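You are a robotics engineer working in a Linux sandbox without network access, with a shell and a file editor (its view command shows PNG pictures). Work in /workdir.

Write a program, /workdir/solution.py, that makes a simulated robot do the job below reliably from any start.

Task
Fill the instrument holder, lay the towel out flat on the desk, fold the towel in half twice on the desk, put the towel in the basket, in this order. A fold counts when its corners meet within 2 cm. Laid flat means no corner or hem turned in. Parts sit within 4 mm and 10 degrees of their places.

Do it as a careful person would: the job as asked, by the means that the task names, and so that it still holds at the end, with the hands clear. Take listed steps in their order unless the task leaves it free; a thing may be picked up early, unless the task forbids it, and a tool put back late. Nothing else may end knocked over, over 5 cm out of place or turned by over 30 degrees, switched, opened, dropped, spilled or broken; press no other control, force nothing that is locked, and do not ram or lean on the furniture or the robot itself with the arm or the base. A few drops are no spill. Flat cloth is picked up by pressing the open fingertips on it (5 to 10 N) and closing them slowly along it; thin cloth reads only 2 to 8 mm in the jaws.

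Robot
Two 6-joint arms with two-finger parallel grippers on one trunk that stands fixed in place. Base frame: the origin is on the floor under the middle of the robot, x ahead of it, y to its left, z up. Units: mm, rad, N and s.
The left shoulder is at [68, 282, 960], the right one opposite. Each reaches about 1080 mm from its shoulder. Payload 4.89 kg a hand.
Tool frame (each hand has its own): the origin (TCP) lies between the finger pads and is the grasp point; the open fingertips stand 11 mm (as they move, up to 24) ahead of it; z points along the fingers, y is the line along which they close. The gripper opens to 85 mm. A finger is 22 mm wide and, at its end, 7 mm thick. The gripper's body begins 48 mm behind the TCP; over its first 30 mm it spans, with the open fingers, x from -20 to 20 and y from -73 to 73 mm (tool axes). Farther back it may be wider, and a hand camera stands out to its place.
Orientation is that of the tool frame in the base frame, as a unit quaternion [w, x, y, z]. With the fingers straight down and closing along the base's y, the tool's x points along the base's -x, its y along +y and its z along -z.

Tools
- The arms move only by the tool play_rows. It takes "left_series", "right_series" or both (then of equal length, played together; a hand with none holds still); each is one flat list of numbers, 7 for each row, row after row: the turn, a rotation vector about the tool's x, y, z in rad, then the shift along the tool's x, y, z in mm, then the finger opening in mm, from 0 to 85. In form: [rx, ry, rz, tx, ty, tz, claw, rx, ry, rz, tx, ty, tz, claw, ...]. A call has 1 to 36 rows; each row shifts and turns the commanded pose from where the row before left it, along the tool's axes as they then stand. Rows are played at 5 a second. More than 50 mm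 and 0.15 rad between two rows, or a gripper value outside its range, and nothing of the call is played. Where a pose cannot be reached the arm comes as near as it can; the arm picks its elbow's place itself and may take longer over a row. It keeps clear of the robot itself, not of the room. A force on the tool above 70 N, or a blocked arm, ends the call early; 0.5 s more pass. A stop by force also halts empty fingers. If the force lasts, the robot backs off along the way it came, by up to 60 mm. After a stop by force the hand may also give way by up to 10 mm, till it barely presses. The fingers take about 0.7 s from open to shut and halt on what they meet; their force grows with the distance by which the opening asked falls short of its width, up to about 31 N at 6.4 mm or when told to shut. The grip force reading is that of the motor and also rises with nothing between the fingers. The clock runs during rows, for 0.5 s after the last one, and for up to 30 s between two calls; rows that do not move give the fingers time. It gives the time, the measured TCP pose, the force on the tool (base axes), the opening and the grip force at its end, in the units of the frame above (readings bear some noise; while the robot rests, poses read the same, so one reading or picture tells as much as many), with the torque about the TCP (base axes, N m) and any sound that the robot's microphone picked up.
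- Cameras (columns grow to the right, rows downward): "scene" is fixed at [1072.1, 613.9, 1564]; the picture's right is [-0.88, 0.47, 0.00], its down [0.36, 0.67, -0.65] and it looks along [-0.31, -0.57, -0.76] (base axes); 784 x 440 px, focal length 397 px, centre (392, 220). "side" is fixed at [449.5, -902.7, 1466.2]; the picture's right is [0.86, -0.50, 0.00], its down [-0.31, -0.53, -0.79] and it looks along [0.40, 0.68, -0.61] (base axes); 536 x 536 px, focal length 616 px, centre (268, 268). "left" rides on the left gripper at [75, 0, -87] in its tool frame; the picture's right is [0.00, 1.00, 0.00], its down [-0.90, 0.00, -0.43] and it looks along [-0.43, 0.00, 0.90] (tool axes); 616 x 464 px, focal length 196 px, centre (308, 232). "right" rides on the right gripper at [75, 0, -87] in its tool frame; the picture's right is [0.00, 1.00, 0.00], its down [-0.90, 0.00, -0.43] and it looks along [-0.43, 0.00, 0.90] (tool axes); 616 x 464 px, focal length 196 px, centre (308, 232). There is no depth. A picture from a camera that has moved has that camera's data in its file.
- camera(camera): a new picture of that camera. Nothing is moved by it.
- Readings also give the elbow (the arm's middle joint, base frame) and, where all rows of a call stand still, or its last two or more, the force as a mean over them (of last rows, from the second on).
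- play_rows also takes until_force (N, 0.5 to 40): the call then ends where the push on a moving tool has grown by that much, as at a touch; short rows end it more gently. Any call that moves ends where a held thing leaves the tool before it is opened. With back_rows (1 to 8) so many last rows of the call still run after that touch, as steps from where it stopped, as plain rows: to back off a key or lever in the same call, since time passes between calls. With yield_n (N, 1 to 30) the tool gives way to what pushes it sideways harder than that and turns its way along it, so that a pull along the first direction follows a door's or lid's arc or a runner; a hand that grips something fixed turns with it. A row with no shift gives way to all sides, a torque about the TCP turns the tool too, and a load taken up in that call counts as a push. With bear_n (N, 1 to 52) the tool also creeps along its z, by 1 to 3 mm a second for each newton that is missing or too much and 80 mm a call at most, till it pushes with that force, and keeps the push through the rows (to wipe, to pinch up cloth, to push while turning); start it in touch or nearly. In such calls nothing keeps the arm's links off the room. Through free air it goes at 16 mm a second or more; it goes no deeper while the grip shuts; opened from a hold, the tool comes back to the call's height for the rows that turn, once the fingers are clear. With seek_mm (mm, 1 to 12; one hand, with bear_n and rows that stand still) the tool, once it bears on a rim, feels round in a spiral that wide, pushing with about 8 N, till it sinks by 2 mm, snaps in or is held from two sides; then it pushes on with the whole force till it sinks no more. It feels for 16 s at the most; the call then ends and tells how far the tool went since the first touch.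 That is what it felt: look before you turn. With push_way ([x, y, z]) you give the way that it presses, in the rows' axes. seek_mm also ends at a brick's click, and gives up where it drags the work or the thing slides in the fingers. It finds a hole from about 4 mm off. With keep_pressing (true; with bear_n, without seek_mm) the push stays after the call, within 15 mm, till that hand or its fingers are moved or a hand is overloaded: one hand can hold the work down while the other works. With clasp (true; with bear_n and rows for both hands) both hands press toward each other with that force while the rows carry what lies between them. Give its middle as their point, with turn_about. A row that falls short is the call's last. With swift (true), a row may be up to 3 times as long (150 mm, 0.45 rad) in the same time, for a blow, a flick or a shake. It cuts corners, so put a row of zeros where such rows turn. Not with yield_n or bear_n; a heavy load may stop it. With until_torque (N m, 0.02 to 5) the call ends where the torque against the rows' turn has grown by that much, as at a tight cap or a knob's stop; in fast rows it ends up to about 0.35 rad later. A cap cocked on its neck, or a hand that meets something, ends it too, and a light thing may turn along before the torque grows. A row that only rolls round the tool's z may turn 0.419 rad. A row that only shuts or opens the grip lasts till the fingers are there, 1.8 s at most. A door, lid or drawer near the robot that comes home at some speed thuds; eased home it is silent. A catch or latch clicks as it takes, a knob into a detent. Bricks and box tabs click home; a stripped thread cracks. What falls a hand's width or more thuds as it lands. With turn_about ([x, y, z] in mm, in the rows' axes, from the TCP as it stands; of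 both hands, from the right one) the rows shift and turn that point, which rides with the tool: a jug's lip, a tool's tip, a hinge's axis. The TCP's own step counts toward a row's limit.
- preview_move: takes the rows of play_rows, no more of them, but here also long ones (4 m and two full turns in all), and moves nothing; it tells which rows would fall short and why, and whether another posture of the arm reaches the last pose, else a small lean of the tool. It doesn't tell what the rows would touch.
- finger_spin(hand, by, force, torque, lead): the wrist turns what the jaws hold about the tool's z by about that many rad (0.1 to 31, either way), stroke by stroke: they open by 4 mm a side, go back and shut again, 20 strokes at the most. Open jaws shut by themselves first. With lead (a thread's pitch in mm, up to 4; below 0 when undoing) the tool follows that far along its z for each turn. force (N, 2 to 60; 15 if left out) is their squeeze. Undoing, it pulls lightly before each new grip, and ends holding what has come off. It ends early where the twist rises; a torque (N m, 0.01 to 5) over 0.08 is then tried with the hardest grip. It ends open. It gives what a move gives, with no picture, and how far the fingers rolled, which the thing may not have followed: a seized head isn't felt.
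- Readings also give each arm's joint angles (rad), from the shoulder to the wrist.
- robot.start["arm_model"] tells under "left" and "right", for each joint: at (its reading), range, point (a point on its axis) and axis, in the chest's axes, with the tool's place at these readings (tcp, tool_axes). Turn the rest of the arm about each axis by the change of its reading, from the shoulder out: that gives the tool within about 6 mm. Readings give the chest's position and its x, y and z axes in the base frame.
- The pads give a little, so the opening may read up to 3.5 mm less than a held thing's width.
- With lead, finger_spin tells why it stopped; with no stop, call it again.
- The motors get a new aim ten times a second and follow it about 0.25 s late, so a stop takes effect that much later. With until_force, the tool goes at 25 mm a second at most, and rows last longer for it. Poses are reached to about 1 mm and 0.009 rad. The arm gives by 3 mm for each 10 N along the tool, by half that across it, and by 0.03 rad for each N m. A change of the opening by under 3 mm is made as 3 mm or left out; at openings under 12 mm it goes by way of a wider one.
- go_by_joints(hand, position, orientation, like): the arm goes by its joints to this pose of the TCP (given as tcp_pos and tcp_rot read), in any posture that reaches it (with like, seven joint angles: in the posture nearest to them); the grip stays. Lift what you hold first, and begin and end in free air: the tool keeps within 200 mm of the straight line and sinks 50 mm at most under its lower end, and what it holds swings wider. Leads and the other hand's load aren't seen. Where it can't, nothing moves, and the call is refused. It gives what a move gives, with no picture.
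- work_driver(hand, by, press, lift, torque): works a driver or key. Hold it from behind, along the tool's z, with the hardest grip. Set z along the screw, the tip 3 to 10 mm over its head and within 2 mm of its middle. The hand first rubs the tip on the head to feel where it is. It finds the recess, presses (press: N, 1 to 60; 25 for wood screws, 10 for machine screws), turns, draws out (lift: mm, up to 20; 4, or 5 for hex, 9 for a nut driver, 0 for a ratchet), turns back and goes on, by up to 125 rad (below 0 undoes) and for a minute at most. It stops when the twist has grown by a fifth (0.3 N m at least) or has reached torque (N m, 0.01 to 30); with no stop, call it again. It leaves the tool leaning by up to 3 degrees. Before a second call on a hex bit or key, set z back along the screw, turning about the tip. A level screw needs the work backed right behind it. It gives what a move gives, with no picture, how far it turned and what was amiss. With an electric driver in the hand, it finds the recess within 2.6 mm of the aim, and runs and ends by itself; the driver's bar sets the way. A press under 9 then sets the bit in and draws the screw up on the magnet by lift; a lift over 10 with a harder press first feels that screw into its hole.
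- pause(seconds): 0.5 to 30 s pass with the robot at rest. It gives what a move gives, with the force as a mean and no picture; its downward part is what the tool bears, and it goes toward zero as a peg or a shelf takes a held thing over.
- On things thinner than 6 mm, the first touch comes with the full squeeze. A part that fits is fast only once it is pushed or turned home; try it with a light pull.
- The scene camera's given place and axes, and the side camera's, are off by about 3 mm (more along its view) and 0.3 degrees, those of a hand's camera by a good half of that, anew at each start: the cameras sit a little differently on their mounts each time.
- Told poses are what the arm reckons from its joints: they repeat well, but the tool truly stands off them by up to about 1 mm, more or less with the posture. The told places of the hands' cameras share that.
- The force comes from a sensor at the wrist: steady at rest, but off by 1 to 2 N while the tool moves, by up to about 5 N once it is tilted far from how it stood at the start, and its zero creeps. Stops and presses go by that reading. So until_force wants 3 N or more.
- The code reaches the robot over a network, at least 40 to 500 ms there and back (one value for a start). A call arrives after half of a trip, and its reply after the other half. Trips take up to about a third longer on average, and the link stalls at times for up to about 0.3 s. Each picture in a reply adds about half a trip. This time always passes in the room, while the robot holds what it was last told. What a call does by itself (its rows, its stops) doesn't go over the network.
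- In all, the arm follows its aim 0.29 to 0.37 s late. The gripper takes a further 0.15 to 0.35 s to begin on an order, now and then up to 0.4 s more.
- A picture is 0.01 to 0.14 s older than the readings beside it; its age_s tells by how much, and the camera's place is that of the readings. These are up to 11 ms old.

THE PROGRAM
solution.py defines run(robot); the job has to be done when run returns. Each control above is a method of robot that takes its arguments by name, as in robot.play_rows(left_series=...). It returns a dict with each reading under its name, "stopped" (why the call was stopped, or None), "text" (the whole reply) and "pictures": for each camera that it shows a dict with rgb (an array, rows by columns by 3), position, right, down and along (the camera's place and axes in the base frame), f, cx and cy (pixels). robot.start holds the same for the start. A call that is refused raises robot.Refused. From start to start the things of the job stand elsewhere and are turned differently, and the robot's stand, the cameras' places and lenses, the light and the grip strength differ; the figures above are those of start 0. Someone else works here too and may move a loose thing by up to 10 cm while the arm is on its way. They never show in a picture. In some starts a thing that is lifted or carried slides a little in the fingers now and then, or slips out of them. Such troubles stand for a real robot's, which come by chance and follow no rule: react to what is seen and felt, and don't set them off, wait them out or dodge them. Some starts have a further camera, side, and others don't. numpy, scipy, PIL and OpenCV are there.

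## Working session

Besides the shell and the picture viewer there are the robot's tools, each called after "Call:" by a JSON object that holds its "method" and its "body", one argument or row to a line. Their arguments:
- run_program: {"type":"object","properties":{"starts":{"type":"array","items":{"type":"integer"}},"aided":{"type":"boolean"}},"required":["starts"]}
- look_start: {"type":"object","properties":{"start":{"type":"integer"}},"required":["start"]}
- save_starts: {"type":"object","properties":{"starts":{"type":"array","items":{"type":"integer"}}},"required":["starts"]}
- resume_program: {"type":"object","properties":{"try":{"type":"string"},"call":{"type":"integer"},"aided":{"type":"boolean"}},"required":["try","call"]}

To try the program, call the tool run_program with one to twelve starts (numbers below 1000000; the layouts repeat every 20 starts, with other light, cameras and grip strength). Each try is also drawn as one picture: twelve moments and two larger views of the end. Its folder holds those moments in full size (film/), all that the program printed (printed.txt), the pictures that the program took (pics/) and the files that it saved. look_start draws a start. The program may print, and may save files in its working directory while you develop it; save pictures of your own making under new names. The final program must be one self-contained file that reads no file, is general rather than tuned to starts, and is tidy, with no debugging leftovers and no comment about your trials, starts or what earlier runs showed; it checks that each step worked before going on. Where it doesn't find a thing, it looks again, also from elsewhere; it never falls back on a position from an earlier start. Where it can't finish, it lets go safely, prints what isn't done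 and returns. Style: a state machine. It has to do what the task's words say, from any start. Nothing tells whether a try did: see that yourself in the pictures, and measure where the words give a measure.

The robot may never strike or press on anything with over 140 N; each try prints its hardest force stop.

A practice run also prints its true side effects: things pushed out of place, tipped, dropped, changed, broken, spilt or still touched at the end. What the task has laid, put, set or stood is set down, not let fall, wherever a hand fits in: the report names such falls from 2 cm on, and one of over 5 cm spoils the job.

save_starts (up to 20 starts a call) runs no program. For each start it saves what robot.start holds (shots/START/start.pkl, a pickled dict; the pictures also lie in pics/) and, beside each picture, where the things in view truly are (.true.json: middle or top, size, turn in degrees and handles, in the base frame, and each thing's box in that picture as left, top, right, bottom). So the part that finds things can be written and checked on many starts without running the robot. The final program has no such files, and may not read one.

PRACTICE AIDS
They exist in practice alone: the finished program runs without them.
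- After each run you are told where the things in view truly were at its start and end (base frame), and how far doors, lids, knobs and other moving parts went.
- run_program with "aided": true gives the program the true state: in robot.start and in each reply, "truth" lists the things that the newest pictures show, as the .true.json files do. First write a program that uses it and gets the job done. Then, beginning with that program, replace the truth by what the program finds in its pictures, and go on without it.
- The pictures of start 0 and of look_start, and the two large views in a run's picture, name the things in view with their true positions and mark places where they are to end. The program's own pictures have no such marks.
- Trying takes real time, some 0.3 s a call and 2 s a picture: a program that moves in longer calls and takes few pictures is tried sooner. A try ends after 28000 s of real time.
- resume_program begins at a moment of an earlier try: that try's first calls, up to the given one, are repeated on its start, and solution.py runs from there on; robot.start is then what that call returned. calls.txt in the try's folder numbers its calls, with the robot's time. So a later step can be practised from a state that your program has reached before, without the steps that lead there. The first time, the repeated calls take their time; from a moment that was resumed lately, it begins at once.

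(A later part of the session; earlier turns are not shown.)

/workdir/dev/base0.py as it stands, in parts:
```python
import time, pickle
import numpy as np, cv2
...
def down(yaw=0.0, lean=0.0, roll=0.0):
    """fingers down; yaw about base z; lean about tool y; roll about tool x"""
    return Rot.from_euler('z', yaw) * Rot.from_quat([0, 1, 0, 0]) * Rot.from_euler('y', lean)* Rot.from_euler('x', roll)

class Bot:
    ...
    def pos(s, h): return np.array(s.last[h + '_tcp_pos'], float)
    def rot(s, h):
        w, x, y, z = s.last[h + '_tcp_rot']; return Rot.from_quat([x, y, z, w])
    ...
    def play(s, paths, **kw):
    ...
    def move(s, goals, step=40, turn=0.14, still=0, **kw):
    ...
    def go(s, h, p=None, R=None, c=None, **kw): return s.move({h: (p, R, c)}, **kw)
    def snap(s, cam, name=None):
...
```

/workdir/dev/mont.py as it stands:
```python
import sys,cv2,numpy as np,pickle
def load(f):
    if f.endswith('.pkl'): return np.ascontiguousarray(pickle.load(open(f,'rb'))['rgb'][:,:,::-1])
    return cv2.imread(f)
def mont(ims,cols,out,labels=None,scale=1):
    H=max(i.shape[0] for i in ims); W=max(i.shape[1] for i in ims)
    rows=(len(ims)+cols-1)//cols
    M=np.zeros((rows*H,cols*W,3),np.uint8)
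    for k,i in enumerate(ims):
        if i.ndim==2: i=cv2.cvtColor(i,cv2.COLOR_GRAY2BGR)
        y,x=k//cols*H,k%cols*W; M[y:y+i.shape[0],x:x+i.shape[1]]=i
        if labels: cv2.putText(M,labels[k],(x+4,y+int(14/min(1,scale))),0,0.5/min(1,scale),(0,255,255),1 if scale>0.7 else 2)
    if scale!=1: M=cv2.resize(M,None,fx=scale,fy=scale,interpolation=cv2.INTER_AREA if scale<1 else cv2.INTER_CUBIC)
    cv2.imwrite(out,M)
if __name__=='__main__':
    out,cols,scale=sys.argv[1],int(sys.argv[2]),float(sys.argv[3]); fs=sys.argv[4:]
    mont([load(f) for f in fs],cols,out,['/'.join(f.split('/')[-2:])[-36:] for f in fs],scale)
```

View /workdir/v/a.png

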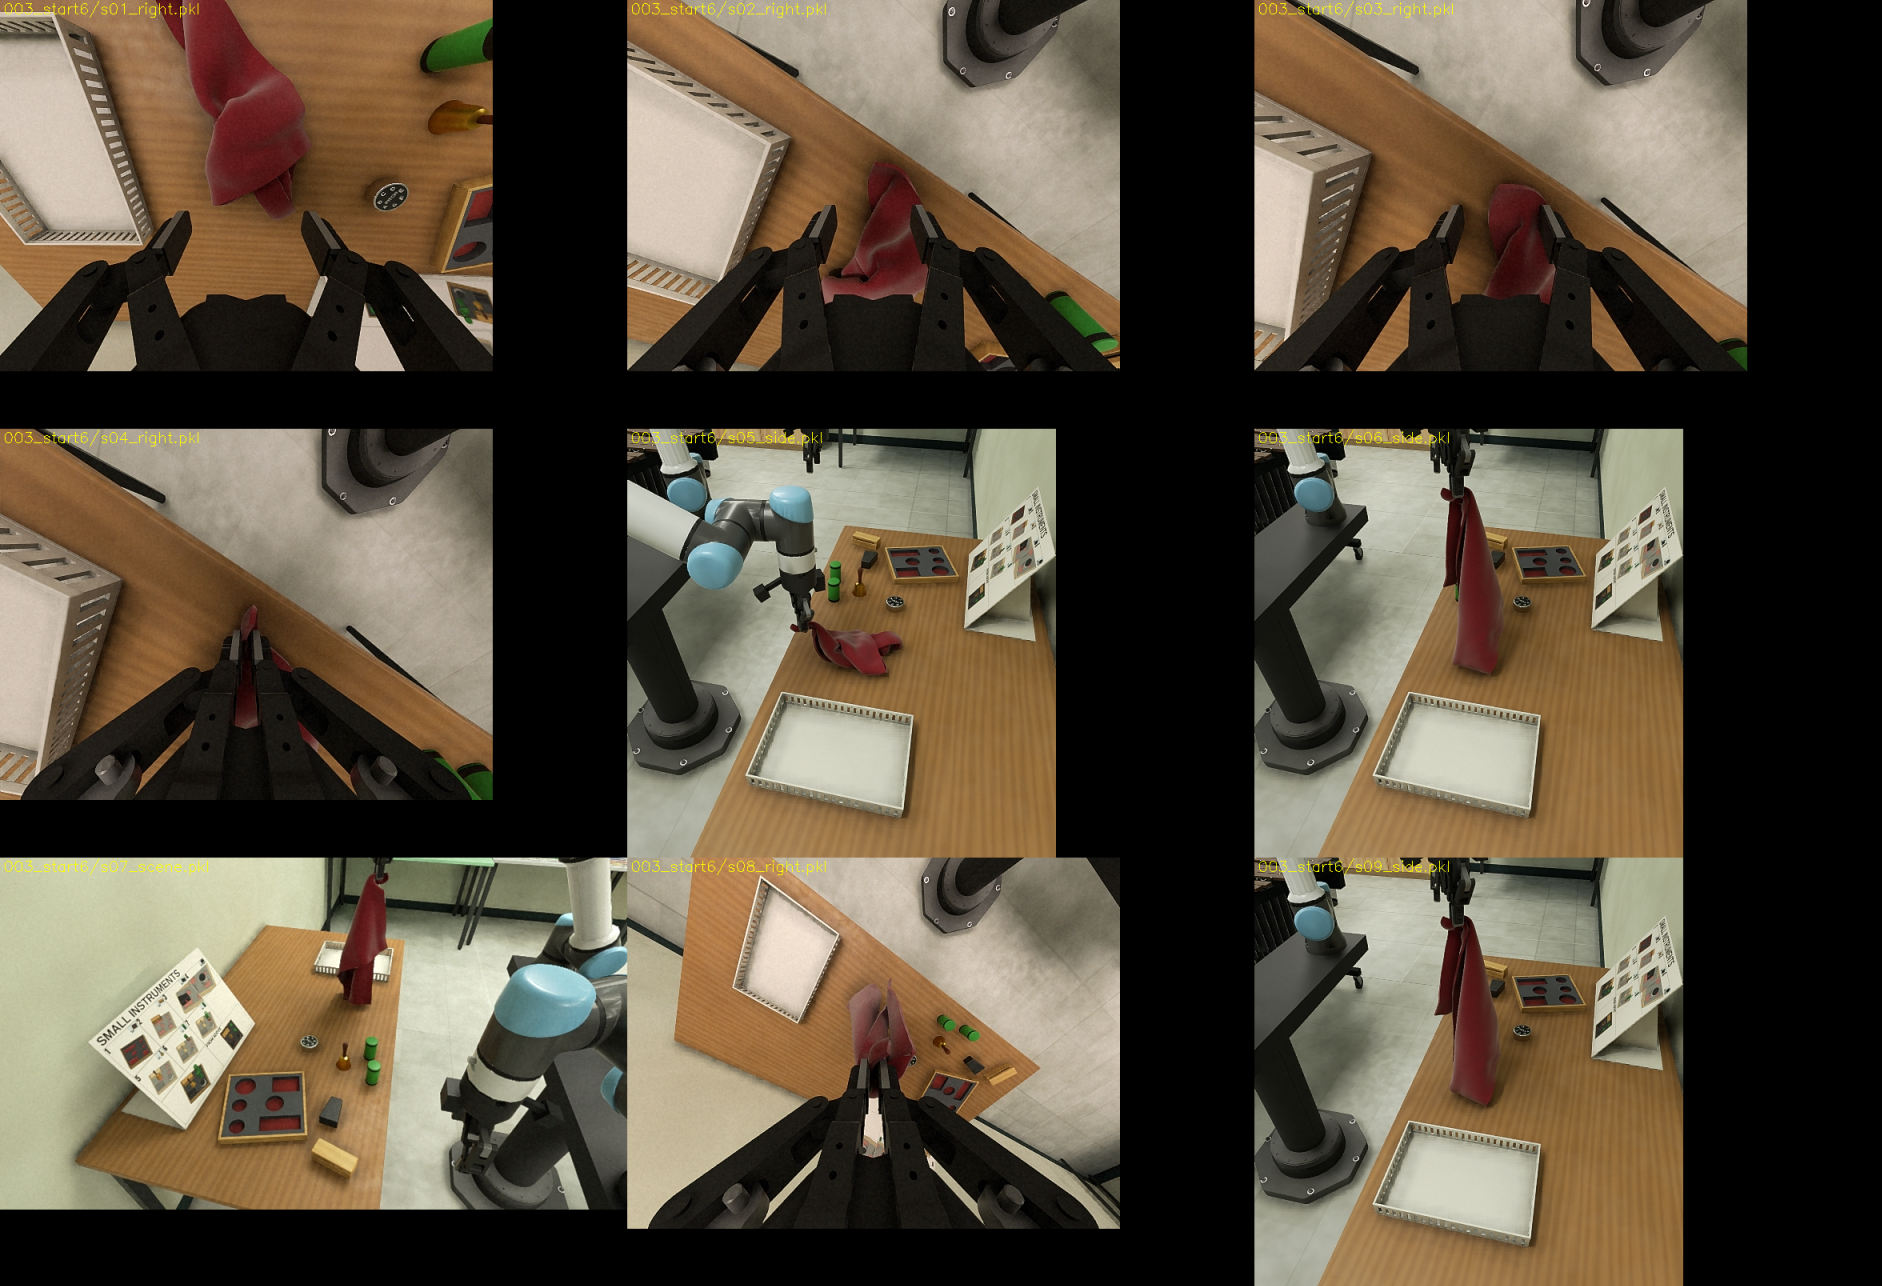

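```bash
cd /workdir && cat >> dev/base0.py <<'EOF'

SIDE={'left':1,'right':-1}
def unit(v):
    v=np.array(v,float); return v/np.linalg.norm(v)
def arm(h,p,R):
    M=R.as_matrix(); z=M[:,2]; s=SIDE[h]
    W=np.array(p)-242*z-np.array([60,420*s,960]); r=np.hypot(W[0],W[1])
    th=np.arctan2(W[1],W[0])+np.arcsin(134*s/r); u=np.array([np.cos(th),np.sin(th),0]); n=np.array([-u[1],u[0],0])
    a=unit(np.cross(z,n)); W4=W-100*a
    return np.hypot(W4@u,W4[2]), np.arctan2(np.cross(a,-M[:,0])@z, a@-M[:,0])
def frame(z,y):
    z=unit(z); y=np.array(y,float); y=unit(y-z*(y@z)); return Rot.from_matrix(np.c_[np.cross(y,z),y,z])
def reachable(h,p,R,lim=803):
    d=unit(np.r_[np.array(p[:2])-[60,420*SIDE[h]],0]); ax=np.cross([0,0,-1],d)
    for a in np.radians(np.arange(0,80,1)):
        S=Rot.from_rotvec(ax*a)*R
        if arm(h,p,S)[0]<lim: return S
    print('UNREACH',h,p); return S
def towel(r):
    return [t for t in r['truth'] if t['name']=='towel'][0]
def pinch(b,h,g,R,w=50,force=6):
    b.go(h,[g[0],g[1],840],R,w)
    b.go(h,[g[0],g[1],775],R,w)
    b.go(h,[g[0],g[1],745],R,step=10,until_force=4)
    p,R=b.pos(h),b.rot(h)
    b.play({h:[(p,R,c) for c in list(np.linspace(w,0,6)[1:])+[0,0]]}, bear_n=force)
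EOF
cat dev/base0.py > solution.py; cat >> solution.py <<'EOF'

def run(robot):
    b = Bot(robot); print(time.strftime('%X'))
    T = towel(robot.start); C = np.array(T['own_corners'])
    by=[t for t in robot.start['truth'] if t['name']=='basket'][0]['top'][1]
    b.go('left', [800, -50, 900], reachable('left',[800,-50,900],down(-0.5))); b.snap('left')
    c = C[2]; d = np.array(T['centre'])-c; d[2]=0; d=unit(d)
    g2 = c+22*d; yaw=np.arctan2(d[1],d[0])
    pinch(b,'left',g2,reachable('left',np.r_[g2[:2],765],down(yaw)),45); b.snap('left')
    c = C[3]; d = np.array(T['centre'])-c; d[2]=0; d=unit(d)
    g3 = c+18*d; yaw=np.arctan2(d[1],d[0])
    pinch(b,'right',g3,down(yaw),60); b.snap('right')
    b.move({'left':(np.r_[g2[:2]-[20,0],880],None,None),'right':(np.r_[g3[:2]+[10,10],880],None,None)},step=25); b.snap('side')
    y=by+105+200
    def both(x,z,w,lean,**kw):
        b.move({h:([x,y+SIDE[h]*w/2,z],Rot.from_euler('y',-lean)*down(-SIDE[h]*1.57),None) for h in SIDE},**kw)
    both(720,1000,190,0.4,step=25)
    both(720,1240,200,0.9,step=25); b.snap('side'); b.snap('scene')
    for w in (215,225,235,245,255,265):
        both(720,1240,w,0.9,still=3); print(w,b.last['left_mean force'],b.last['right_mean force'])
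        if b.last['right_mean force'][1]-b.last['left_mean force'][1]>8: break
    b.snap('side'); b.snap('scene'); w-=12
    both(480,1240,w,0.4,step=25)
    both(480,820,w,0.0,step=30); b.snap('side'); b.snap('scene')
    both(700,800,w,0.2,step=20); b.snap('side')
    both(1000,800,w,0.7,step=20); b.snap('side'); b.snap('scene')
    print(time.strftime('%X'))
EOF
```

```text
(no output)
```

Call:
{"method": "run_program", "body": {
  "starts": [6,10,5],
  "aided": true
}}

```text
start 6: the program ran to its end; ended at 56 s after 32 calls; force stops 0; side effects: trap towel is still touched; picture: runs/004_start6/film.png
truly, at the start (base frame, mm): instrument holder middle [908.0, 352.0, 751.0], turned 17.0 degrees; tone block middle [703.0, 457.0, 758.0], turned -16.0 degrees; cowbell middle [732.0, 333.0, 755.0], turned -97.0 degrees; pitch pipe middle [852.0, 105.0, 752.0], turned 155.0 degrees; hand bell middle [734.0, 156.0, 786.0], turned 105.0 degrees; tube shaker middle [647.0, 198.0, 775.0], turned 69.0 degrees; tube shaker middle [664.0, 104.0, 775.0], turned 94.0 degrees; towel middle [769.0, -125.0, 764.0], its own corners [[826.0, -143.0, 743.0], [880.0, -45.0, 749.0], [773.0, -32.0, 746.0], [612.0, -228.0, 757.0]], 24% lying open; desk top [940.0, -50.0, 740.0], turned -90.0 degrees; basket top [790.0, -420.0, 744.0], turned -90.0 degrees; basket middle [790.0, -420.0, 760.0], turned -90.0 degrees
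truly, at the end (base frame, mm): instrument holder middle [908.0, 352.0, 751.0], turned 17.0 degrees; tone block middle [703.0, 457.0, 758.0], turned -16.0 degrees; cowbell middle [732.0, 333.0, 755.0], turned -97.0 degrees; pitch pipe middle [852.0, 105.0, 752.0], turned 155.0 degrees; hand bell middle [734.0, 156.0, 786.0], turned 105.0 degrees; tube shaker middle [647.0, 198.0, 775.0], turned 69.0 degrees; tube shaker middle [664.0, 104.0, 775.0], turned 94.0 degrees; towel middle [977.0, -63.0, 763.0], its own corners [[932.0, 37.0, 779.0], [909.0, 54.0, 743.0], [1012.0, 26.0, 781.0], [1007.0, -243.0, 794.0]], 18% lying open; desk top [940.0, -50.0, 740.0], turned -90.0 degrees; basket top [790.0, -420.0, 744.0], turned -90.0 degrees; basket middle [790.0, -420.0, 760.0], turned -90.0 degrees; leaflet middle [1164.0, 251.0, 873.0], turned -93.0 degrees
.5 1240. ] got [ 720.6   -2.7 1240.6] F [-1.2, -3.4, -1.5] w 7.6 24.6 None []
play right 4 rt 6.5 clock 36.6 want [ 720.  -227.5 1240. ] got [ 720.7 -227.6 1239.6] F [-0.3, 3.0, 1.0] w 2.9 26.6 None []
225 [-0.94, -3.16, -1.63] [-0.22, 3.08, 0.91]
play left 4 rt 6.2 clock 38.3 want [ 720.     2.5 1240. ] got [7.1950e+02 1.2000e+00 1.2401e+03] F [-1.0, -5.7, -0.9] w 7.6 24.4 None []
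play right 4 rt 6.2 clock 38.3 want [ 720.  -232.5 1240. ] got [ 719.6 -231.6 1240. ] F [-0.2, 5.2, 1.0] w 2.9 26.7 None []
235 [-0.72, -5.37, -1.15] [-0.13, 5.17, 0.87]
snap 7 side rt 2.8 
   towel [[752.0, -35.0, 1114.0], [776.0, 49.0, 1144.0], [733.0, 31.0, 1221.0], [729.0, -248.0, 1233.0]] 0.17 1249.0
snap 8 scene rt 2.5 
   towel [[753.0, -35.0, 1114.0], [776.0, 49.0, 1144.0], [733.0, 31.0, 1221.0], [729.0, -248.0, 1233.0]] 0.17 1249.0
play left 10 rt 11.5 clock 42.1 want [ 480.    -3.5 1240. ] got [ 479.7   -1.9 1238.9] F [-0.4, -1.8, -1.2] w 6.8 23.2 None []
play right 10 rt 11.5 clock 42.1 want [ 480.  -226.5 1240. ] got [ 480.1 -226.7 1240. ] F [0.1, 0.9, 0.0] w 2.9 26.5 None []
play left 15 rt 14.9 clock 46.0 want [480.   -3.5 820. ] got [476.8  -3.3 819.9] F [-0.1, -0.6, -0.4] w 6.5 21.6 None []
play right 15 rt 14.9 clock 46.0 want [ 480.  -226.5  820. ] got [ 478.7 -227.3  819.9] F [-0.2, 0.3, 0.0] w 2.9 26.7 None []
snap 9 side rt 2.5 
   towel [[445.0, -23.0, 675.0], [517.0, 63.0, 693.0], [472.0, 27.0, 798.0], [478.0, -244.0, 809.0]] 0.15 812.0
snap 10 scene rt 2.0 
   towel [[446.0, -23.0, 675.0], [519.0, 64.0, 694.0], [472.0, 27.0, 798.0], [478.0, -244.0, 809.0]] 0.16 813.0
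play left 12 rt 16.0 clock 50.1 want [700.   -3.5 800. ] got [699.9  -2.9 799.5] F [-1.2, -2.2, 0.4] w 6.5 21.9 None []
play right 12 rt 16.0 clock 50.1 want [ 700.  -226.5  800. ] got [ 699.5 -225.8  798.5] F [-0.2, 1.8, 0.2] w 2.9 26.4 None []
snap 11 side rt 1.7 
   towel [[613.0, 35.0, 780.0], [586.0, 49.0, 743.0], [699.0, 27.0, 777.0], [702.0, -243.0, 788.0]] 0.19 798.0
play left 16 rt 18.9 clock 54.6 want [1000.    -3.5  800. ] got [999.7  -3.2 803. ] F [-1.4, -3.2, 0.0] w 6.1 20.6 None []
play right 16 rt 18.9 clock 54.6 want [1000.  -226.5  800. ] got [ 999.9 -226.9  802.4] F [-0.4, 3.3, 0.9] w 2.9 27.2 None []
snap 12 side rt 2.6 
   towel [[932.0, 37.0, 779.0], [909.0, 54.0, 743.0], [1012.0, 26.0, 781.0], [1007.0, -243.0, 794.0]] 0.18 797.0
snap 13 scene rt 2.4 
   towel [[932.0, 37.0, 779.0], [909.0, 54.0, 743.0], [1012.0, 26.0, 781.0], [1007.0, -243.0, 794.0]] 0.18 797.0
08:14:43

start 10: the program ran to its end; ended at 50 s after 32 calls; force stops 0; side effects: trap towel is still touched; picture: runs/004_start10/film.png
truly, at the start (base frame, mm): instrument holder middle [919.0, 296.0, 751.0], turned 0.0 degrees; tone block middle [654.0, 326.0, 758.0], turned -88.0 degrees; cowbell middle [746.0, 462.0, 755.0], turned -171.0 degrees; pitch pipe middle [747.0, 148.0, 752.0], turned -108.0 degrees; hand bell middle [874.0, 78.0, 786.0], turned 58.0 degrees; tube shaker middle [671.0, 184.0, 775.0], turned 18.0 degrees; tube shaker middle [644.0, 83.0, 775.0], turned -31.0 degrees; towel middle [855.0, -108.0, 764.0], its own corners [[917.0, -99.0, 743.0], [919.0, 10.0, 746.0], [822.0, -23.0, 745.0], [752.0, -265.0, 747.0]], 24% lying open; desk top [940.0, -50.0, 740.0], turned -90.0 degrees; basket top [790.0, -420.0, 744.0], turned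 -90.0 degrees; basket middle [790.0, -420.0, 760.0], turned -90.0 degrees
truly, at the end (base frame, mm): instrument holder middle [919.0, 296.0, 751.0], turned 0.0 degrees; tone block middle [654.0, 326.0, 758.0], turned -88.0 degrees; pitch pipe middle [747.0, 148.0, 752.0], turned -108.0 degrees; hand bell middle [874.0, 78.0, 786.0], turned 58.0 degrees; tube shaker middle [671.0, 184.0, 775.0], turned 18.0 degrees; tube shaker middle [644.0, 83.0, 775.0], turned -31.0 degrees; towel middle [969.0, -59.0, 762.0], its own corners [[939.0, 6.0, 784.0], [851.0, 67.0, 771.0], [1011.0, 27.0, 781.0], [1004.0, -242.0, 794.0]], 21% lying open; basket top [790.0, -420.0, 744.0], turned -90.0 degrees; leaflet middle [1160.0, 192.0, 873.0], turned -89.0 degrees; basket middle [790.0, -420.0, 760.0], turned -90.0 degrees
 rt 3.7 clock 33.7 want [ 720.    -2.5 1240. ] got [ 720.1   -2.6 1239.5] F [1.8, -1.9, -2.3] w 6.7 21.5 None []
play right 4 rt 3.7 clock 33.7 want [ 720.  -227.5 1240. ] got [ 720.  -227.  1239.3] F [0.7, 3.9, 0.9] w 4.0 4.1 None []
225 [1.97, -1.62, -2.29] [0.55, 3.78, 1.07]
play left 4 rt 4.3 clock 35.2 want [ 720.     2.5 1240. ] got [ 719.8    1.6 1239.7] F [1.7, -4.9, -2.0] w 7.1 21.3 None []
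play right 4 rt 4.3 clock 35.2 want [ 720.  -232.5 1240. ] got [ 720.7 -231.1 1239.9] F [0.5, 7.1, 0.8] w 4.4 4.5 None []
235 [1.91, -4.77, -2.25] [0.36, 6.82, 0.96]
snap 7 side rt 1.2 
   towel [[734.0, -29.0, 1125.0], [786.0, 58.0, 1050.0], [733.0, 32.0, 1224.0], [731.0, -248.0, 1232.0]] 0.15 1244.0
snap 8 scene rt 1.7 
   towel [[735.0, -29.0, 1125.0], [787.0, 57.0, 1050.0], [733.0, 32.0, 1224.0], [731.0, -248.0, 1232.0]] 0.16 1244.0
play left 10 rt 9.0 clock 38.2 want [ 480.    -3.5 1240. ] got [ 480.8   -2.9 1240.7] F [1.3, -0.9, -1.8] w 6.7 20.7 None []
play right 10 rt 9.0 clock 38.2 want [ 480.  -226.5 1240. ] got [ 480.  -226.4 1240.9] F [0.1, 1.1, 0.5] w 4.0 2.8 None []
play left 15 rt 12.2 clock 41.9 want [480.   -3.5 820. ] got [477.8  -2.7 820.7] F [0.8, -1.4, -0.7] w 6.3 19.4 None []
play right 15 rt 12.2 clock 41.9 want [ 480.  -226.5  820. ] got [ 479.1 -225.7  820.3] F [-0.3, 0.6, 0.9] w 4.0 3.0 None []
snap 9 side rt 3.2 
   towel [[447.0, -19.0, 687.0], [498.0, 34.0, 581.0], [474.0, 28.0, 801.0], [480.0, -241.0, 811.0]] 0.14 817.0
snap 10 scene rt 1.5 
   towel [[449.0, -20.0, 686.0], [498.0, 27.0, 580.0], [474.0, 28.0, 801.0], [479.0, -241.0, 811.0]] 0.14 817.0
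play left 12 rt 10.8 clock 45.3 want [700.   -3.5 800. ] got [700.  -2. 799.] F [0.7, -2.8, 0.2] w 6.3 19.2 None []
play right 12 rt 10.8 clock 45.3 want [ 700.  -226.5  800. ] got [ 700.7 -227.   799.8] F [-0.8, 2.2, 0.7] w 4.0 3.3 None []
snap 11 side rt 1.8 
   towel [[619.0, 10.0, 783.0], [543.0, 36.0, 699.0], [700.0, 28.0, 778.0], [703.0, -243.0, 791.0]] 0.21 795.0
play left 16 rt 18.1 clock 49.3 want [1000.    -3.5  800. ] got [999.1  -3.8 798.9] F [1.5, -1.0, -0.9] w 5.7 18.2 None []
play right 16 rt 18.1 clock 49.3 want [1000.  -226.5  800. ] got [ 998.9 -226.8  800.5] F [-0.6, 2.5, 1.0] w 4.0 3.0 None []
snap 12 side rt 1.8 
   towel [[939.0, 6.0, 784.0], [851.0, 67.0, 771.0], [1011.0, 27.0, 780.0], [1005.0, -242.0, 794.0]] 0.21 797.0
snap 13 scene rt 1.8 
   towel [[939.0, 6.0, 784.0], [851.0, 67.0, 771.0], [1011.0, 27.0, 780.0], [1004.0, -242.0, 794.0]] 0.21 797.0
08:14:27

start 5: the program ran to its end; ended at 59 s after 35 calls; force stops 0; side effects: trap towel is still touched; picture: runs/004_start5/film.png
truly, at the start (base frame, mm): instrument holder middle [911.0, 122.0, 751.0], turned -168.0 degrees; tone block middle [703.0, 413.0, 758.0], turned -99.0 degrees; cowbell middle [912.0, 375.0, 755.0], turned -4.0 degrees; pitch pipe middle [709.0, 20.0, 752.0], turned 80.0 degrees; hand bell middle [973.0, 298.0, 786.0], turned 164.0 degrees; tube shaker middle [662.0, 182.0, 775.0], turned 10.0 degrees; tube shaker middle [728.0, 156.0, 775.0], turned 31.0 degrees; towel middle [796.0, -204.0, 763.0], its own corners [[859.0, -195.0, 743.0], [865.0, -86.0, 748.0], [770.0, -117.0, 748.0], [682.0, -358.0, 748.0]], 24% lying open; desk top [940.0, -100.0, 740.0], turned -90.0 degrees; basket top [790.0, -470.0, 744.0], turned -90.0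 degrees; basket middle [790.0, -470.0, 760.0], turned -90.0 degrees
truly, at the end (base frame, mm): instrument holder middle [911.0, 122.0, 751.0], turned -168.0 degrees; tone block middle [703.0, 413.0, 758.0], turned -99.0 degrees; cowbell middle [912.0, 375.0, 755.0], turned -4.0 degrees; pitch pipe middle [709.0, 20.0, 752.0], turned 80.0 degrees; hand bell middle [973.0, 298.0, 786.0], turned 164.0 degrees; tube shaker middle [662.0, 182.0, 775.0], turned 10.0 degrees; tube shaker middle [728.0, 156.0, 775.0], turned 31.0 degrees; towel middle [924.0, -76.0, 764.0], its own corners [[907.0, -13.0, 750.0], [790.0, -31.0, 743.0], [1003.0, -10.0, 790.0], [782.0, -51.0, 770.0]], 23% lying open; desk top [940.0, -100.0, 740.0], turned -90.0 degrees; basket top [764.0, -449.0, 744.0], turned -89.0 degrees; leaflet middle [1158.0, 197.0, 873.0], turned -89.0 degrees; basket middle [764.0, -449.0, 760.0], turned -89.0 degrees
lock 42.8 want [ 720.   -37.5 1240. ] got [ 720.   -37.3 1239.9] F [0.6, 0.2, -0.2] w 6.8 16.4 None []
play right 4 rt 4.1 clock 42.8 want [ 720.  -292.5 1240. ] got [ 719.5 -293.1 1240. ] F [-1.3, 0.2, 4.3] w 0.0 21.1 None []
255 [0.54, 0.34, -0.16] [-1.1, 0.13, 4.68]
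play left 4 rt 3.0 clock 44.4 want [ 720.   -32.5 1240. ] got [ 719.7  -32.2 1240.6] F [0.5, 0.0, 0.0] w 6.8 17.3 None []
play right 4 rt 3.0 clock 44.4 want [ 720.  -297.5 1240. ] got [ 720.2 -296.8 1240.1] F [-1.3, 0.3, 5.2] w 0.0 21.4 None []
265 [0.55, 0.21, -0.04] [-1.31, 0.16, 5.03]
snap 7 side rt 1.2 
   towel [[748.0, -14.0, 1106.0], [870.0, -38.0, 1086.0], [726.0, -6.0, 1234.0], [655.0, -24.0, 1003.0]] 0.15 1236.0
snap 8 scene rt 1.1 
   towel [[746.0, -13.0, 1106.0], [869.0, -33.0, 1086.0], [726.0, -6.0, 1234.0], [655.0, -25.0, 1002.0]] 0.15 1236.0
play left 10 rt 7.9 clock 47.5 want [ 480.   -38.5 1240. ] got [ 480.   -39.1 1239.7] F [0.4, 0.4, -0.1] w 6.5 15.3 None []
play right 10 rt 7.9 clock 47.5 want [ 480.  -291.5 1240. ] got [ 480.2 -291.9 1239.4] F [-0.4, -0.4, 1.7] w 0.0 20.8 None []
play left 14 rt 10.7 clock 51.0 want [480.  -38.5 820. ] got [477.3 -39.2 820. ] F [0.0, 0.5, -0.8] w 5.9 14.9 None []
play right 14 rt 10.7 clock 51.0 want [ 480.  -291.5  820. ] got [ 478.7 -290.   820.2] F [-0.1, 0.3, 0.0] w 0.0 20.3 None []
snap 9 side rt 2.1 
   towel [[458.0, -28.0, 667.0], [563.0, -10.0, 596.0], [476.0, -12.0, 808.0], [405.0, -7.0, 570.0]] 0.14 810.0
snap 10 scene rt 2.6 
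   towel [[457.0, -28.0, 667.0], [563.0, -13.0, 595.0], [476.0, -12.0, 808.0], [404.0, -9.0, 568.0]] 0.14 810.0
play left 12 rt 9.5 clock 54.5 want [700.  -38.5 800. ] got [700.5 -38.6 798.5] F [-1.0, 0.6, -0.2] w 5.9 14.4 None []
play right 12 rt 9.5 clock 54.5 want [ 700.  -291.5  800. ] got [ 700.  -292.1  799.6] F [-0.4, -0.2, 0.7] w 0.0 20.6 None []
snap 11 side rt 1.4 
   towel [[599.0, 4.0, 752.0], [600.0, -16.0, 647.0], [702.0, -11.0, 786.0], [506.0, -27.0, 671.0]] 0.2 809.0
play left 16 rt 17.6 clock 58.5 want [1000.   -38.5  800. ] got [995.8 -38.3 801. ] F [0.2, 0.5, 0.1] w 4.9 28.8 None []
play right 16 rt 17.6 clock 58.5 want [1000.  -291.5  800. ] got [ 999.7 -290.7  801. ] F [-1.1, -0.2, 3.2] w 0.0 20.2 None []
snap 12 side rt 1.8 
   towel [[907.0, -13.0, 750.0], [790.0, -31.0, 743.0], [1003.0, -10.0, 790.0], [782.0, -51.0, 770.0]] 0.23 810.0
snap 13 scene rt 1.2 
   towel [[907.0, -13.0, 750.0], [790.0, -31.0, 743.0], [1003.0, -10.0, 790.0], [782.0, -51.0, 770.0]] 0.23 810.0
08:14:23
```

```bash
cd /workdir; for d in $(ls -d runs/* | tail -3); do echo $d; grep -E '^[0-9][0-9]:' $d/printed.txt; done; d=$(ls -d runs/*start6 | tail -1); cut -c1-170 $d/printed.txt | grep -v snap; python3 dev/mont.py v/a.png 4 0.6 $d/s*.pkl
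```

```text
runs/004_start10
08:11:25
08:14:27
runs/004_start5
08:11:23
08:14:23
runs/004_start6
08:11:24
08:14:43
08:11:24
play left 13 rt 2.6 clock 3.5 want [800. -50. 900.] got [799.4 -49.9 899.5] F [0.1, 0.0, 0.0] w 85.1 0.1 None []
   towel [[826.0, -143.0, 743.0], [880.0, -45.0, 749.0], [773.0, -32.0, 746.0], [612.0, -228.0, 757.0]] 0.24 800.0
play left 8 rt 2.2 clock 6.5 want [772.1 -54.  840. ] got [772.4 -53.2 840.1] F [0.3, -0.5, 0.2] w 45.2 0.1 None []
play left 2 rt 2.6 clock 7.8 want [772.1 -54.  775. ] got [771.8 -54.5 774.9] F [0.2, 0.0, 1.3] w 45.2 0.3 None []
play left 3 rt 3.5 clock 9.2 want [772.1 -54.  745. ] got [772.2 -54.8 771. ] F [-0.1, 0.4, 3.4] w 45.6 0.6 stopped in row 2 (left hand): the force on the tool changed by
play left 7 rt 10.2 clock 12.5 want [772.2 -54.8 771. ] got [772.8 -54.4 773. ] F [0.2, -0.1, 6.3] w 8.7 26.6 None []
   towel [[829.0, -137.0, 743.0], [866.0, -20.0, 757.0], [773.0, -24.0, 755.0], [609.0, -218.0, 764.0]] 0.23 804.0
play right 5 rt 6.3 clock 14.8 want [ 627.1 -218.1  840. ] got [ 627.3 -217.7  840.6] F [-0.2, 0.2, 0.2] w 60.0 0.1 None []
play right 2 rt 4.1 clock 16.2 want [ 627.1 -218.1  775. ] got [ 626.8 -218.6  774.7] F [-0.1, 0.0, -0.3] w 60.0 0.0 None []
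play right 3 rt 5.9 clock 17.9 want [ 627.1 -218.1  745. ] got [ 626.9 -218.3  762.4] F [-0.5, -1.0, 2.5] w 60.4 1.2 stopped in row 3 (right hand): the force on the tool 
play right 7 rt 18.8 clock 22.3 want [ 626.9 -218.3  762.4] got [ 627.2 -217.4  767.1] F [-1.4, 0.5, 7.1] w 3.2 27.0 None []
   towel [[829.0, -136.0, 743.0], [865.0, -19.0, 757.0], [772.0, -23.0, 756.0], [613.0, -227.0, 755.0]] 0.22 804.0
play left 5 rt 11.2 clock 25.6 want [752.1 -54.  880. ] got [752.1 -54.  880.1] F [0.0, 0.0, -1.0] w 8.4 26.5 None []
play right 5 rt 11.2 clock 25.6 want [ 637.1 -208.1  880. ] got [ 636.9 -208.8  878. ] F [-0.4, 0.0, -0.3] w 2.9 26.7 None []
   towel [[738.0, -96.0, 747.0], [794.0, -8.0, 773.0], [752.0, -23.0, 862.0], [622.0, -218.0, 866.0]] 0.19 878.0
play left 8 rt 9.1 clock 28.5 want [ 720.  -20. 1000.] got [720.5 -19.3 999.3] F [-0.3, -0.6, -1.7] w 8.0 25.8 None []
play right 8 rt 9.1 clock 28.5 want [ 720. -210. 1000.] got [ 719.9 -209.2 1000.1] F [-0.4, 0.7, 0.0] w 2.9 27.3 None []
play left 10 rt 12.2 clock 32.4 want [ 720.  -15. 1240.] got [ 719.6  -14.6 1239.1] F [-1.1, -1.5, -1.7] w 7.6 24.4 None []
play right 10 rt 12.2 clock 32.4 want [ 720. -215. 1240.] got [ 720.4 -215.2 1240. ] F [0.2, 1.6, 0.7] w 2.9 27.1 None []
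   towel [[740.0, -35.0, 1108.0], [792.0, 31.0, 1147.0], [733.0, 16.0, 1227.0], [730.0, -232.0, 1233.0]] 0.16 1241.0
   towel [[740.0, -35.0, 1108.0], [792.0, 31.0, 1148.0], [733.0, 16.0, 1227.0], [730.0, -232.0, 1233.0]] 0.16 1241.0
play left 4 rt 5.8 clock 34.8 want [ 720.    -7.5 1240. ] got [ 719.6   -7.6 1239.9] F [-0.6, -2.0, -1.3] w 7.6 25.4 None []
play right 4 rt 5.8 clock 34.8 want [ 720.  -222.5 1240. ] got [ 720.3 -222.5 1239.5] F [0.0, 2.2, 0.9] w 2.9 26.7 None []
215 [-0.84, -2.02, -1.42] [-0.15, 2.04, 0.99]
play left 4 rt 6.5 clock 36.6 want [ 720.    -2.5 1240. ] got [ 720.6   -2.7 1240.6] F [-1.2, -3.4, -1.5] w 7.6 24.6 None []
play right 4 rt 6.5 clock 36.6 want [ 720.  -227.5 1240. ] got [ 720.7 -227.6 1239.6] F [-0.3, 3.0, 1.0] w 2.9 26.6 None []
225 [-0.94, -3.16, -1.63] [-0.22, 3.08, 0.91]
play left 4 rt 6.2 clock 38.3 want [ 720.     2.5 1240. ] got [7.1950e+02 1.2000e+00 1.2401e+03] F [-1.0, -5.7, -0.9] w 7.6 24.4 None []
play right 4 rt 6.2 clock 38.3 want [ 720.  -232.5 1240. ] got [ 719.6 -231.6 1240. ] F [-0.2, 5.2, 1.0] w 2.9 26.7 None []
235 [-0.72, -5.37, -1.15] [-0.13, 5.17, 0.87]
   towel [[752.0, -35.0, 1114.0], [776.0, 49.0, 1144.0], [733.0, 31.0, 1221.0], [729.0, -248.0, 1233.0]] 0.17 1249.0
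   towel [[753.0, -35.0, 1114.0], [776.0, 49.0, 1144.0], [733.0, 31.0, 1221.0], [729.0, -248.0, 1233.0]] 0.17 1249.0
play left 10 rt 11.5 clock 42.1 want [ 480.    -3.5 1240. ] got [ 479.7   -1.9 1238.9] F [-0.4, -1.8, -1.2] w 6.8 23.2 None []
play right 10 rt 11.5 clock 42.1 want [ 480.  -226.5 1240. ] got [ 480.1 -226.7 1240. ] F [0.1, 0.9, 0.0] w 2.9 26.5 None []
play left 15 rt 14.9 clock 46.0 want [480.   -3.5 820. ] got [476.8  -3.3 819.9] F [-0.1, -0.6, -0.4] w 6.5 21.6 None []
play right 15 rt 14.9 clock 46.0 want [ 480.  -226.5  820. ] got [ 478.7 -227.3  819.9] F [-0.2, 0.3, 0.0] w 2.9 26.7 None []
   towel [[445.0, -23.0, 675.0], [517.0, 63.0, 693.0], [472.0, 27.0, 798.0], [478.0, -244.0, 809.0]] 0.15 812.0
   towel [[446.0, -23.0, 675.0], [519.0, 64.0, 694.0], [472.0, 27.0, 798.0], [478.0, -244.0, 809.0]] 0.16 813.0
play left 12 rt 16.0 clock 50.1 want [700.   -3.5 800. ] got [699.9  -2.9 799.5] F [-1.2, -2.2, 0.4] w 6.5 21.9 None []
play right 12 rt 16.0 clock 50.1 want [ 700.  -226.5  800. ] got [ 699.5 -225.8  798.5] F [-0.2, 1.8, 0.2] w 2.9 26.4 None []
   towel [[613.0, 35.0, 780.0], [586.0, 49.0, 743.0], [699.0, 27.0, 777.0], [702.0, -243.0, 788.0]] 0.19 798.0
play left 16 rt 18.9 clock 54.6 want [1000.    -3.5  800. ] got [999.7  -3.2 803. ] F [-1.4, -3.2, 0.0] w 6.1 20.6 None []
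play right 16 rt 18.9 clock 54.6 want [1000.  -226.5  800. ] got [ 999.9 -226.9  802.4] F [-0.4, 3.3, 0.9] w 2.9 27.2 None []
   towel [[932.0, 37.0, 779.0], [909.0, 54.0, 743.0], [1012.0, 26.0, 781.0], [1007.0, -243.0, 794.0]] 0.18 797.0
   towel [[932.0, 37.0, 779.0], [909.0, 54.0, 743.0], [1012.0, 26.0, 781.0], [1007.0, -243.0, 794.0]] 0.18 797.0
08:14:43
```

View /workdir/v/a.png

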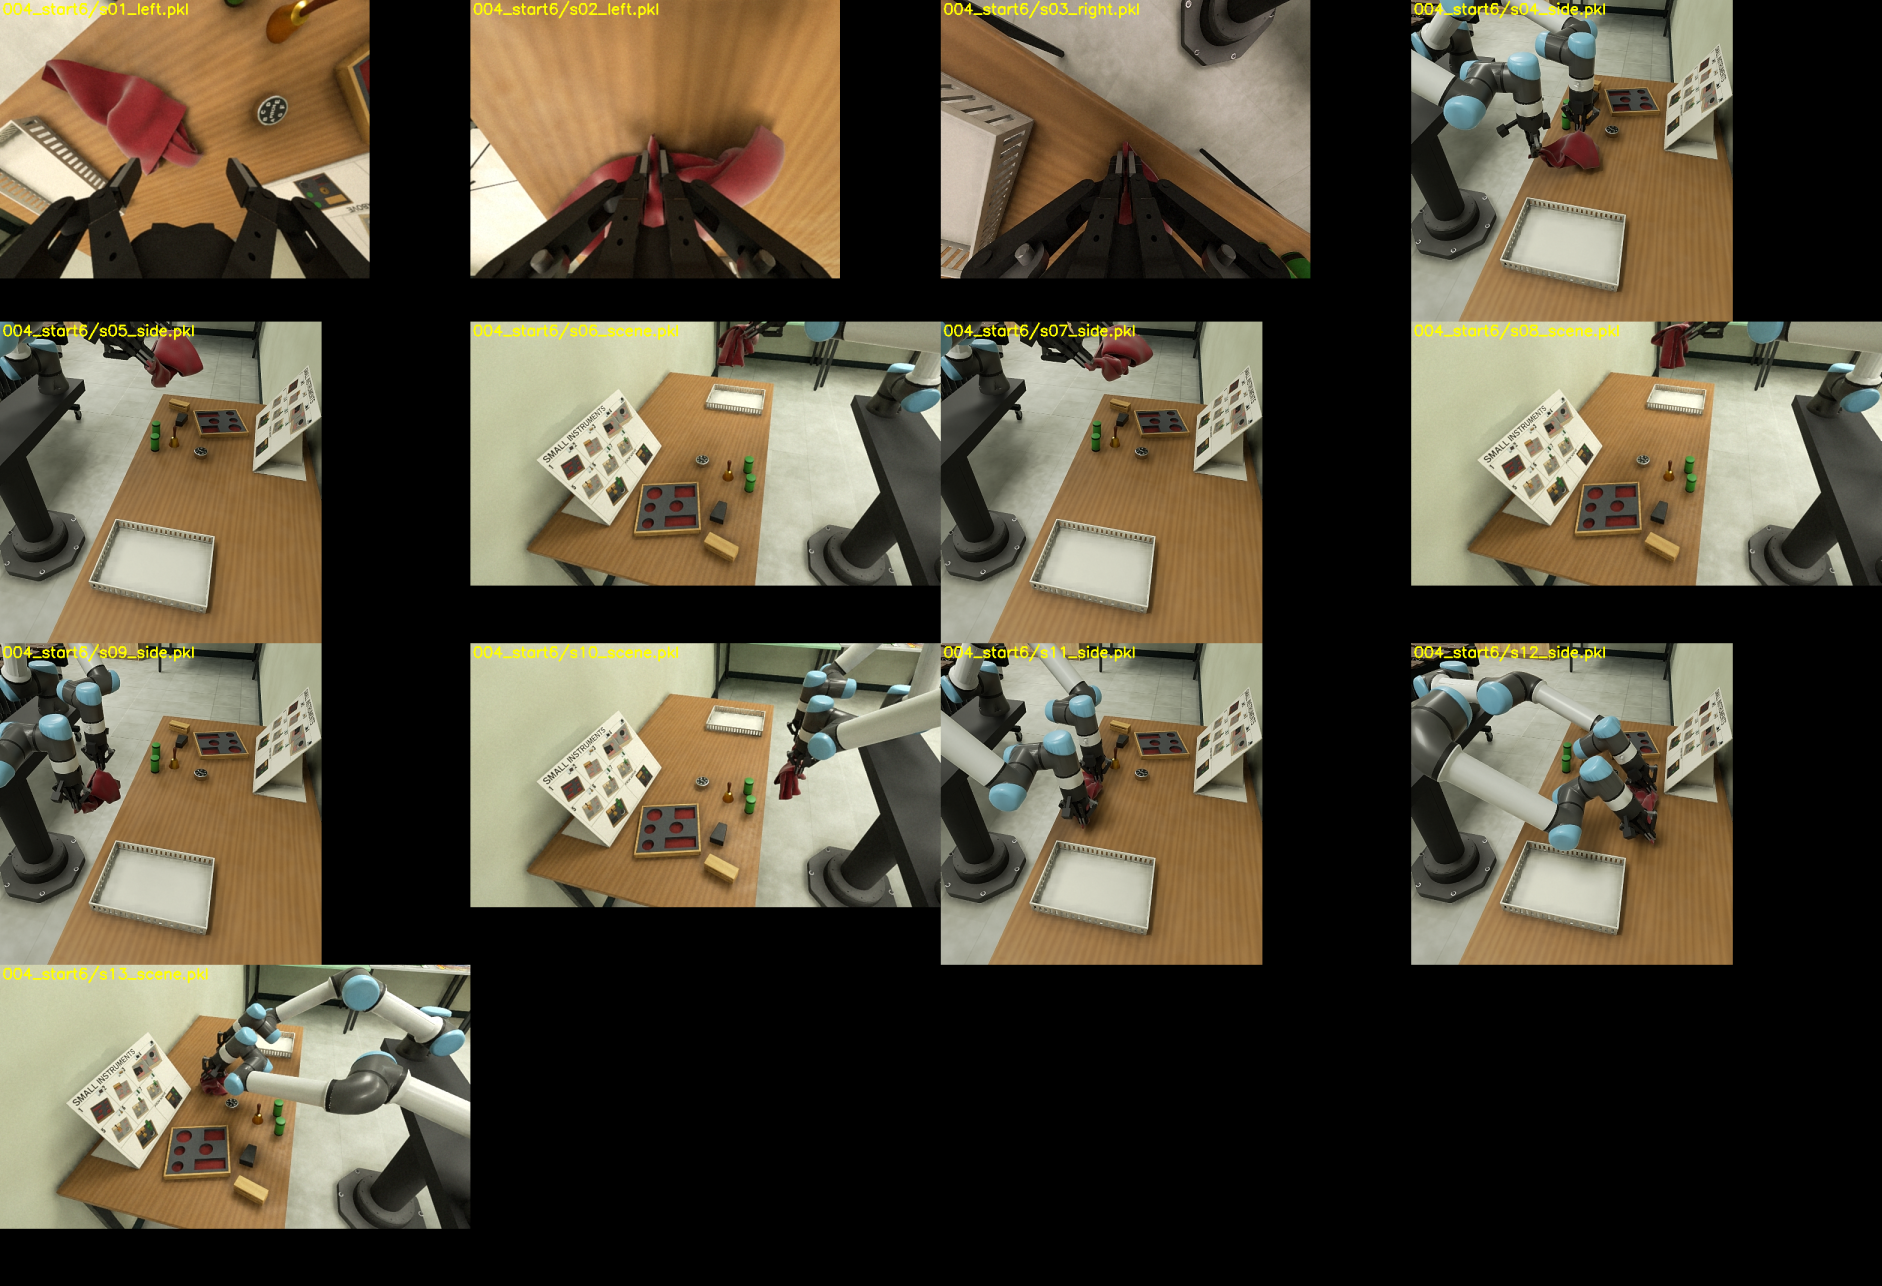

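```bash
cd /workdir && python3 -c "
import cv2,numpy as np
for i in range(20):
    o=[]
    for c in ('left','right'):
        g=cv2.imread(f'shots/{i}/pics/000_{c}.png',0).astype(np.float32)[250:340,180:440]
        m=np.hypot(cv2.Sobel(g,-1,1,0),cv2.Sobel(g,-1,0,1)); o.append(round(float(np.percentile(m,99)/(np.percentile(g,90)-np.percentile(g,5))),2))
    print(i,o,end='; ')
"
sed -i 's/^import time, pickle/import time, pickle, builtins, os\ndef print(*a):\n    with open("log.txt","a") as f: builtins.print(*a,file=f)/' dev/base0.py
cat dev/base0.py > solution.py; cat >> solution.py <<'EOF'

def run(robot):
    b = Bot(robot); print(os.getcwd(), os.cpu_count())
    T={t['name']:t for t in robot.start['truth']}
    H=np.array(T['instrument holder']['centre'])
    b.go('right',[500,-500,1000])
    for dx,dy,z,yaw in ((40,0,860,0),(0,50,860,1.5),(0,-50,860,-1.5),(-60,-20,860,-2.7)):
        p=np.r_[H[:2]+[dx,dy],z]
        b.go('left',np.r_[p[:2],900],reachable('left',p,down(0),780))
        b.go('left',p,reachable('left',p,down(yaw))); b.snap('left')
    b.go('left',[900,200,950],down(0,-0.5)); s=b.snap('left')
    print([t for t in s['truth'] if t['name']=='leaflet'])
    for y in (110,200,290):
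        for x,z in ((1075,835),(1085,900),(1070,970)):
            b.go('left',[x,y,z],reachable('left',[x,y,z],down(0),812)); b.snap('left')
    b.go('left',[900,200,950],down(0,-0.5))
    for n in ('tone block','cowbell','pitch pipe','hand bell','tube shaker'):
        c=np.array(T[n]['centre']); a=np.radians(T[n]['yaw'])
        for yaw in sorted(((a+k*np.pi/2+np.pi)%(2*np.pi)-np.pi) for k in range(4)) if n in('tone block','cowbell') else (0,):
            yaw=np.clip(yaw,-2.9,2.5)
            p=np.r_[c[:2]-20*np.array([np.cos(yaw),np.sin(yaw)]),T[n]['foot_top_z'][1]+30]
            b.go('left',np.r_[p[:2],880],reachable('left',p,down(0)))
            b.go('left',np.r_[p[:2],880],reachable('left',p,down(yaw)))
            b.go('left',p); b.snap('left'); b.go('left',np.r_[p[:2],880])
EOF
```

```text
0 [2.79, 2.82]; 1 [3.77, 2.64]; 2 [3.6, 2.63]; 3 [4.23, 3.29]; 4 [3.63, 3.76]; 5 [3.92, 4.83]; 6 [2.87, 2.93]; 7 [2.85, 2.65]; 8 [3.52, 2.68]; 9 [3.2, 2.06]; 10 [3.23, 2.25]; 11 [4.18, 4.12]; 12 [3.1, 2.99]; 13 [3.84, 2.7]; 14 [3.96, 2.21]; 15 [3.43, 5.36]; 16 [4.01, 2.72]; 17 [4.39, 4.34]; 18 [3.98, 2.67]; 19 [3.95, 3.43]; 
```

Call:
{"method": "run_program", "body": {
  "starts": [7,10],
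  "aided": true
}}

```text
start 7: the program ran to its end; ended at 137 s after 89 calls; force stops 0; side effects: none; picture: runs/005_start7/film.png
truly, at the start (base frame, mm): instrument holder middle [917.0, 153.0, 751.0], turned 101.0 degrees; tone block middle [822.0, 384.0, 758.0], turned -103.0 degrees; cowbell middle [723.0, 271.0, 755.0], turned -91.0 degrees; pitch pipe middle [732.0, 470.0, 752.0], turned 60.0 degrees; hand bell middle [647.0, 170.0, 786.0], turned 178.0 degrees; tube shaker middle [683.0, -23.0, 775.0], turned -113.0 degrees; tube shaker middle [782.0, -12.0, 775.0], turned -102.0 degrees; towel middle [818.0, -189.0, 763.0], its own corners [[870.0, -220.0, 743.0], [944.0, -137.0, 746.0], [847.0, -103.0, 746.0], [655.0, -240.0, 782.0]], 23% lying open; desk top [940.0, -100.0, 740.0], turned -90.0 degrees; basket top [790.0, -470.0, 744.0], turned -90.0 degrees; basket middle [790.0, -470.0, 760.0], turned -90.0 degrees
truly, at the end (base frame, mm): instrument holder middle [917.0, 153.0, 751.0], turned 101.0 degrees; tone block middle [822.0, 384.0, 758.0], turned -103.0 degrees; cowbell middle [723.0, 271.0, 755.0], turned -91.0 degrees; pitch pipe middle [732.0, 470.0, 752.0], turned 60.0 degrees; hand bell middle [647.0, 170.0, 786.0], turned 178.0 degrees; tube shaker middle [683.0, -23.0, 775.0], turned -113.0 degrees; tube shaker middle [782.0, -12.0, 775.0], turned -102.0 degrees; towel middle [818.0, -189.0, 763.0], its own corners [[870.0, -220.0, 743.0], [944.0, -137.0, 746.0], [847.0, -103.0, 746.0], [655.0, -240.0, 782.0]], 23% lying open; desk top [940.0, -100.0, 740.0], turned -90.0 degrees; basket top [790.0, -470.0, 744.0], turned -90.0 degrees; basket middle [790.0, -470.0, 760.0], turned -90.0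 degrees; leaflet middle [1162.0, 140.0, 873.0], turned -87.0 degrees

start 10: the program ran to its end; ended at 126 s after 89 calls; force stops 0; side effects: none; picture: runs/005_start10/film.png
truly, at the start (base frame, mm): instrument holder middle [919.0, 296.0, 751.0], turned 0.0 degrees; tone block middle [654.0, 326.0, 758.0], turned -88.0 degrees; cowbell middle [746.0, 462.0, 755.0], turned -171.0 degrees; pitch pipe middle [747.0, 148.0, 752.0], turned -108.0 degrees; hand bell middle [874.0, 78.0, 786.0], turned 58.0 degrees; tube shaker middle [671.0, 184.0, 775.0], turned 18.0 degrees; tube shaker middle [644.0, 83.0, 775.0], turned -31.0 degrees; towel middle [855.0, -108.0, 764.0], its own corners [[917.0, -99.0, 743.0], [919.0, 10.0, 746.0], [822.0, -23.0, 745.0], [752.0, -265.0, 747.0]], 24% lying open; desk top [940.0, -50.0, 740.0], turned -90.0 degrees; basket top [790.0, -420.0, 744.0], turned -90.0 degrees; basket middle [790.0, -420.0, 760.0], turned -90.0 degrees
truly, at the end (base frame, mm): instrument holder middle [919.0, 296.0, 751.0], turned 0.0 degrees; tone block middle [654.0, 326.0, 758.0], turned -88.0 degrees; cowbell middle [746.0, 462.0, 755.0], turned -171.0 degrees; pitch pipe middle [747.0, 148.0, 752.0], turned -108.0 degrees; hand bell middle [874.0, 78.0, 786.0], turned 58.0 degrees; tube shaker middle [671.0, 184.0, 775.0], turned 18.0 degrees; tube shaker middle [644.0, 83.0, 775.0], turned -31.0 degrees; towel middle [855.0, -108.0, 764.0], its own corners [[917.0, -99.0, 743.0], [919.0, 10.0, 746.0], [822.0, -23.0, 745.0], [752.0, -265.0, 747.0]], 24% lying open; desk top [940.0, -50.0, 740.0], turned -90.0 degrees; basket top [790.0, -420.0, 744.0], turned -90.0 degrees; basket middle [790.0, -420.0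, 760.0], turned -90.0 degrees
```

```bash
cd /workdir; d=$(ls -d runs/*start7 | tail -1); head -1 $d/log.txt; grep leaflet $d/log.txt; python3 dev/mont.py v/a.png 4 0.75 $d/s1[5-9]*.pkl $d/s2*.pkl; python3 - <<'EOF'
import sys; sys.path.insert(0,'dev')
from mont import *
import glob
ims=[]
for s in (7,10):
    fs=sorted(glob.glob(f'runs/005_start{s}/s*.pkl'))
    for k in (5,7,11): ims.append(np.ascontiguousarray(load(fs[k])[0:300,130:490][::-1,::-1]))
mont(ims,3,'v/b.png',scale=1.6)
EOF
```

```text
/workdir/runs/005_start7 2
[{'name': 'leaflet', 'centre': [1162.0, 140.0, 873.0], 'size': [420.0, 193.0, 265.0], 'yaw': -87.0, 'tilt': 0, 'foot_top_z': [740.0, 1005.0]}]
```

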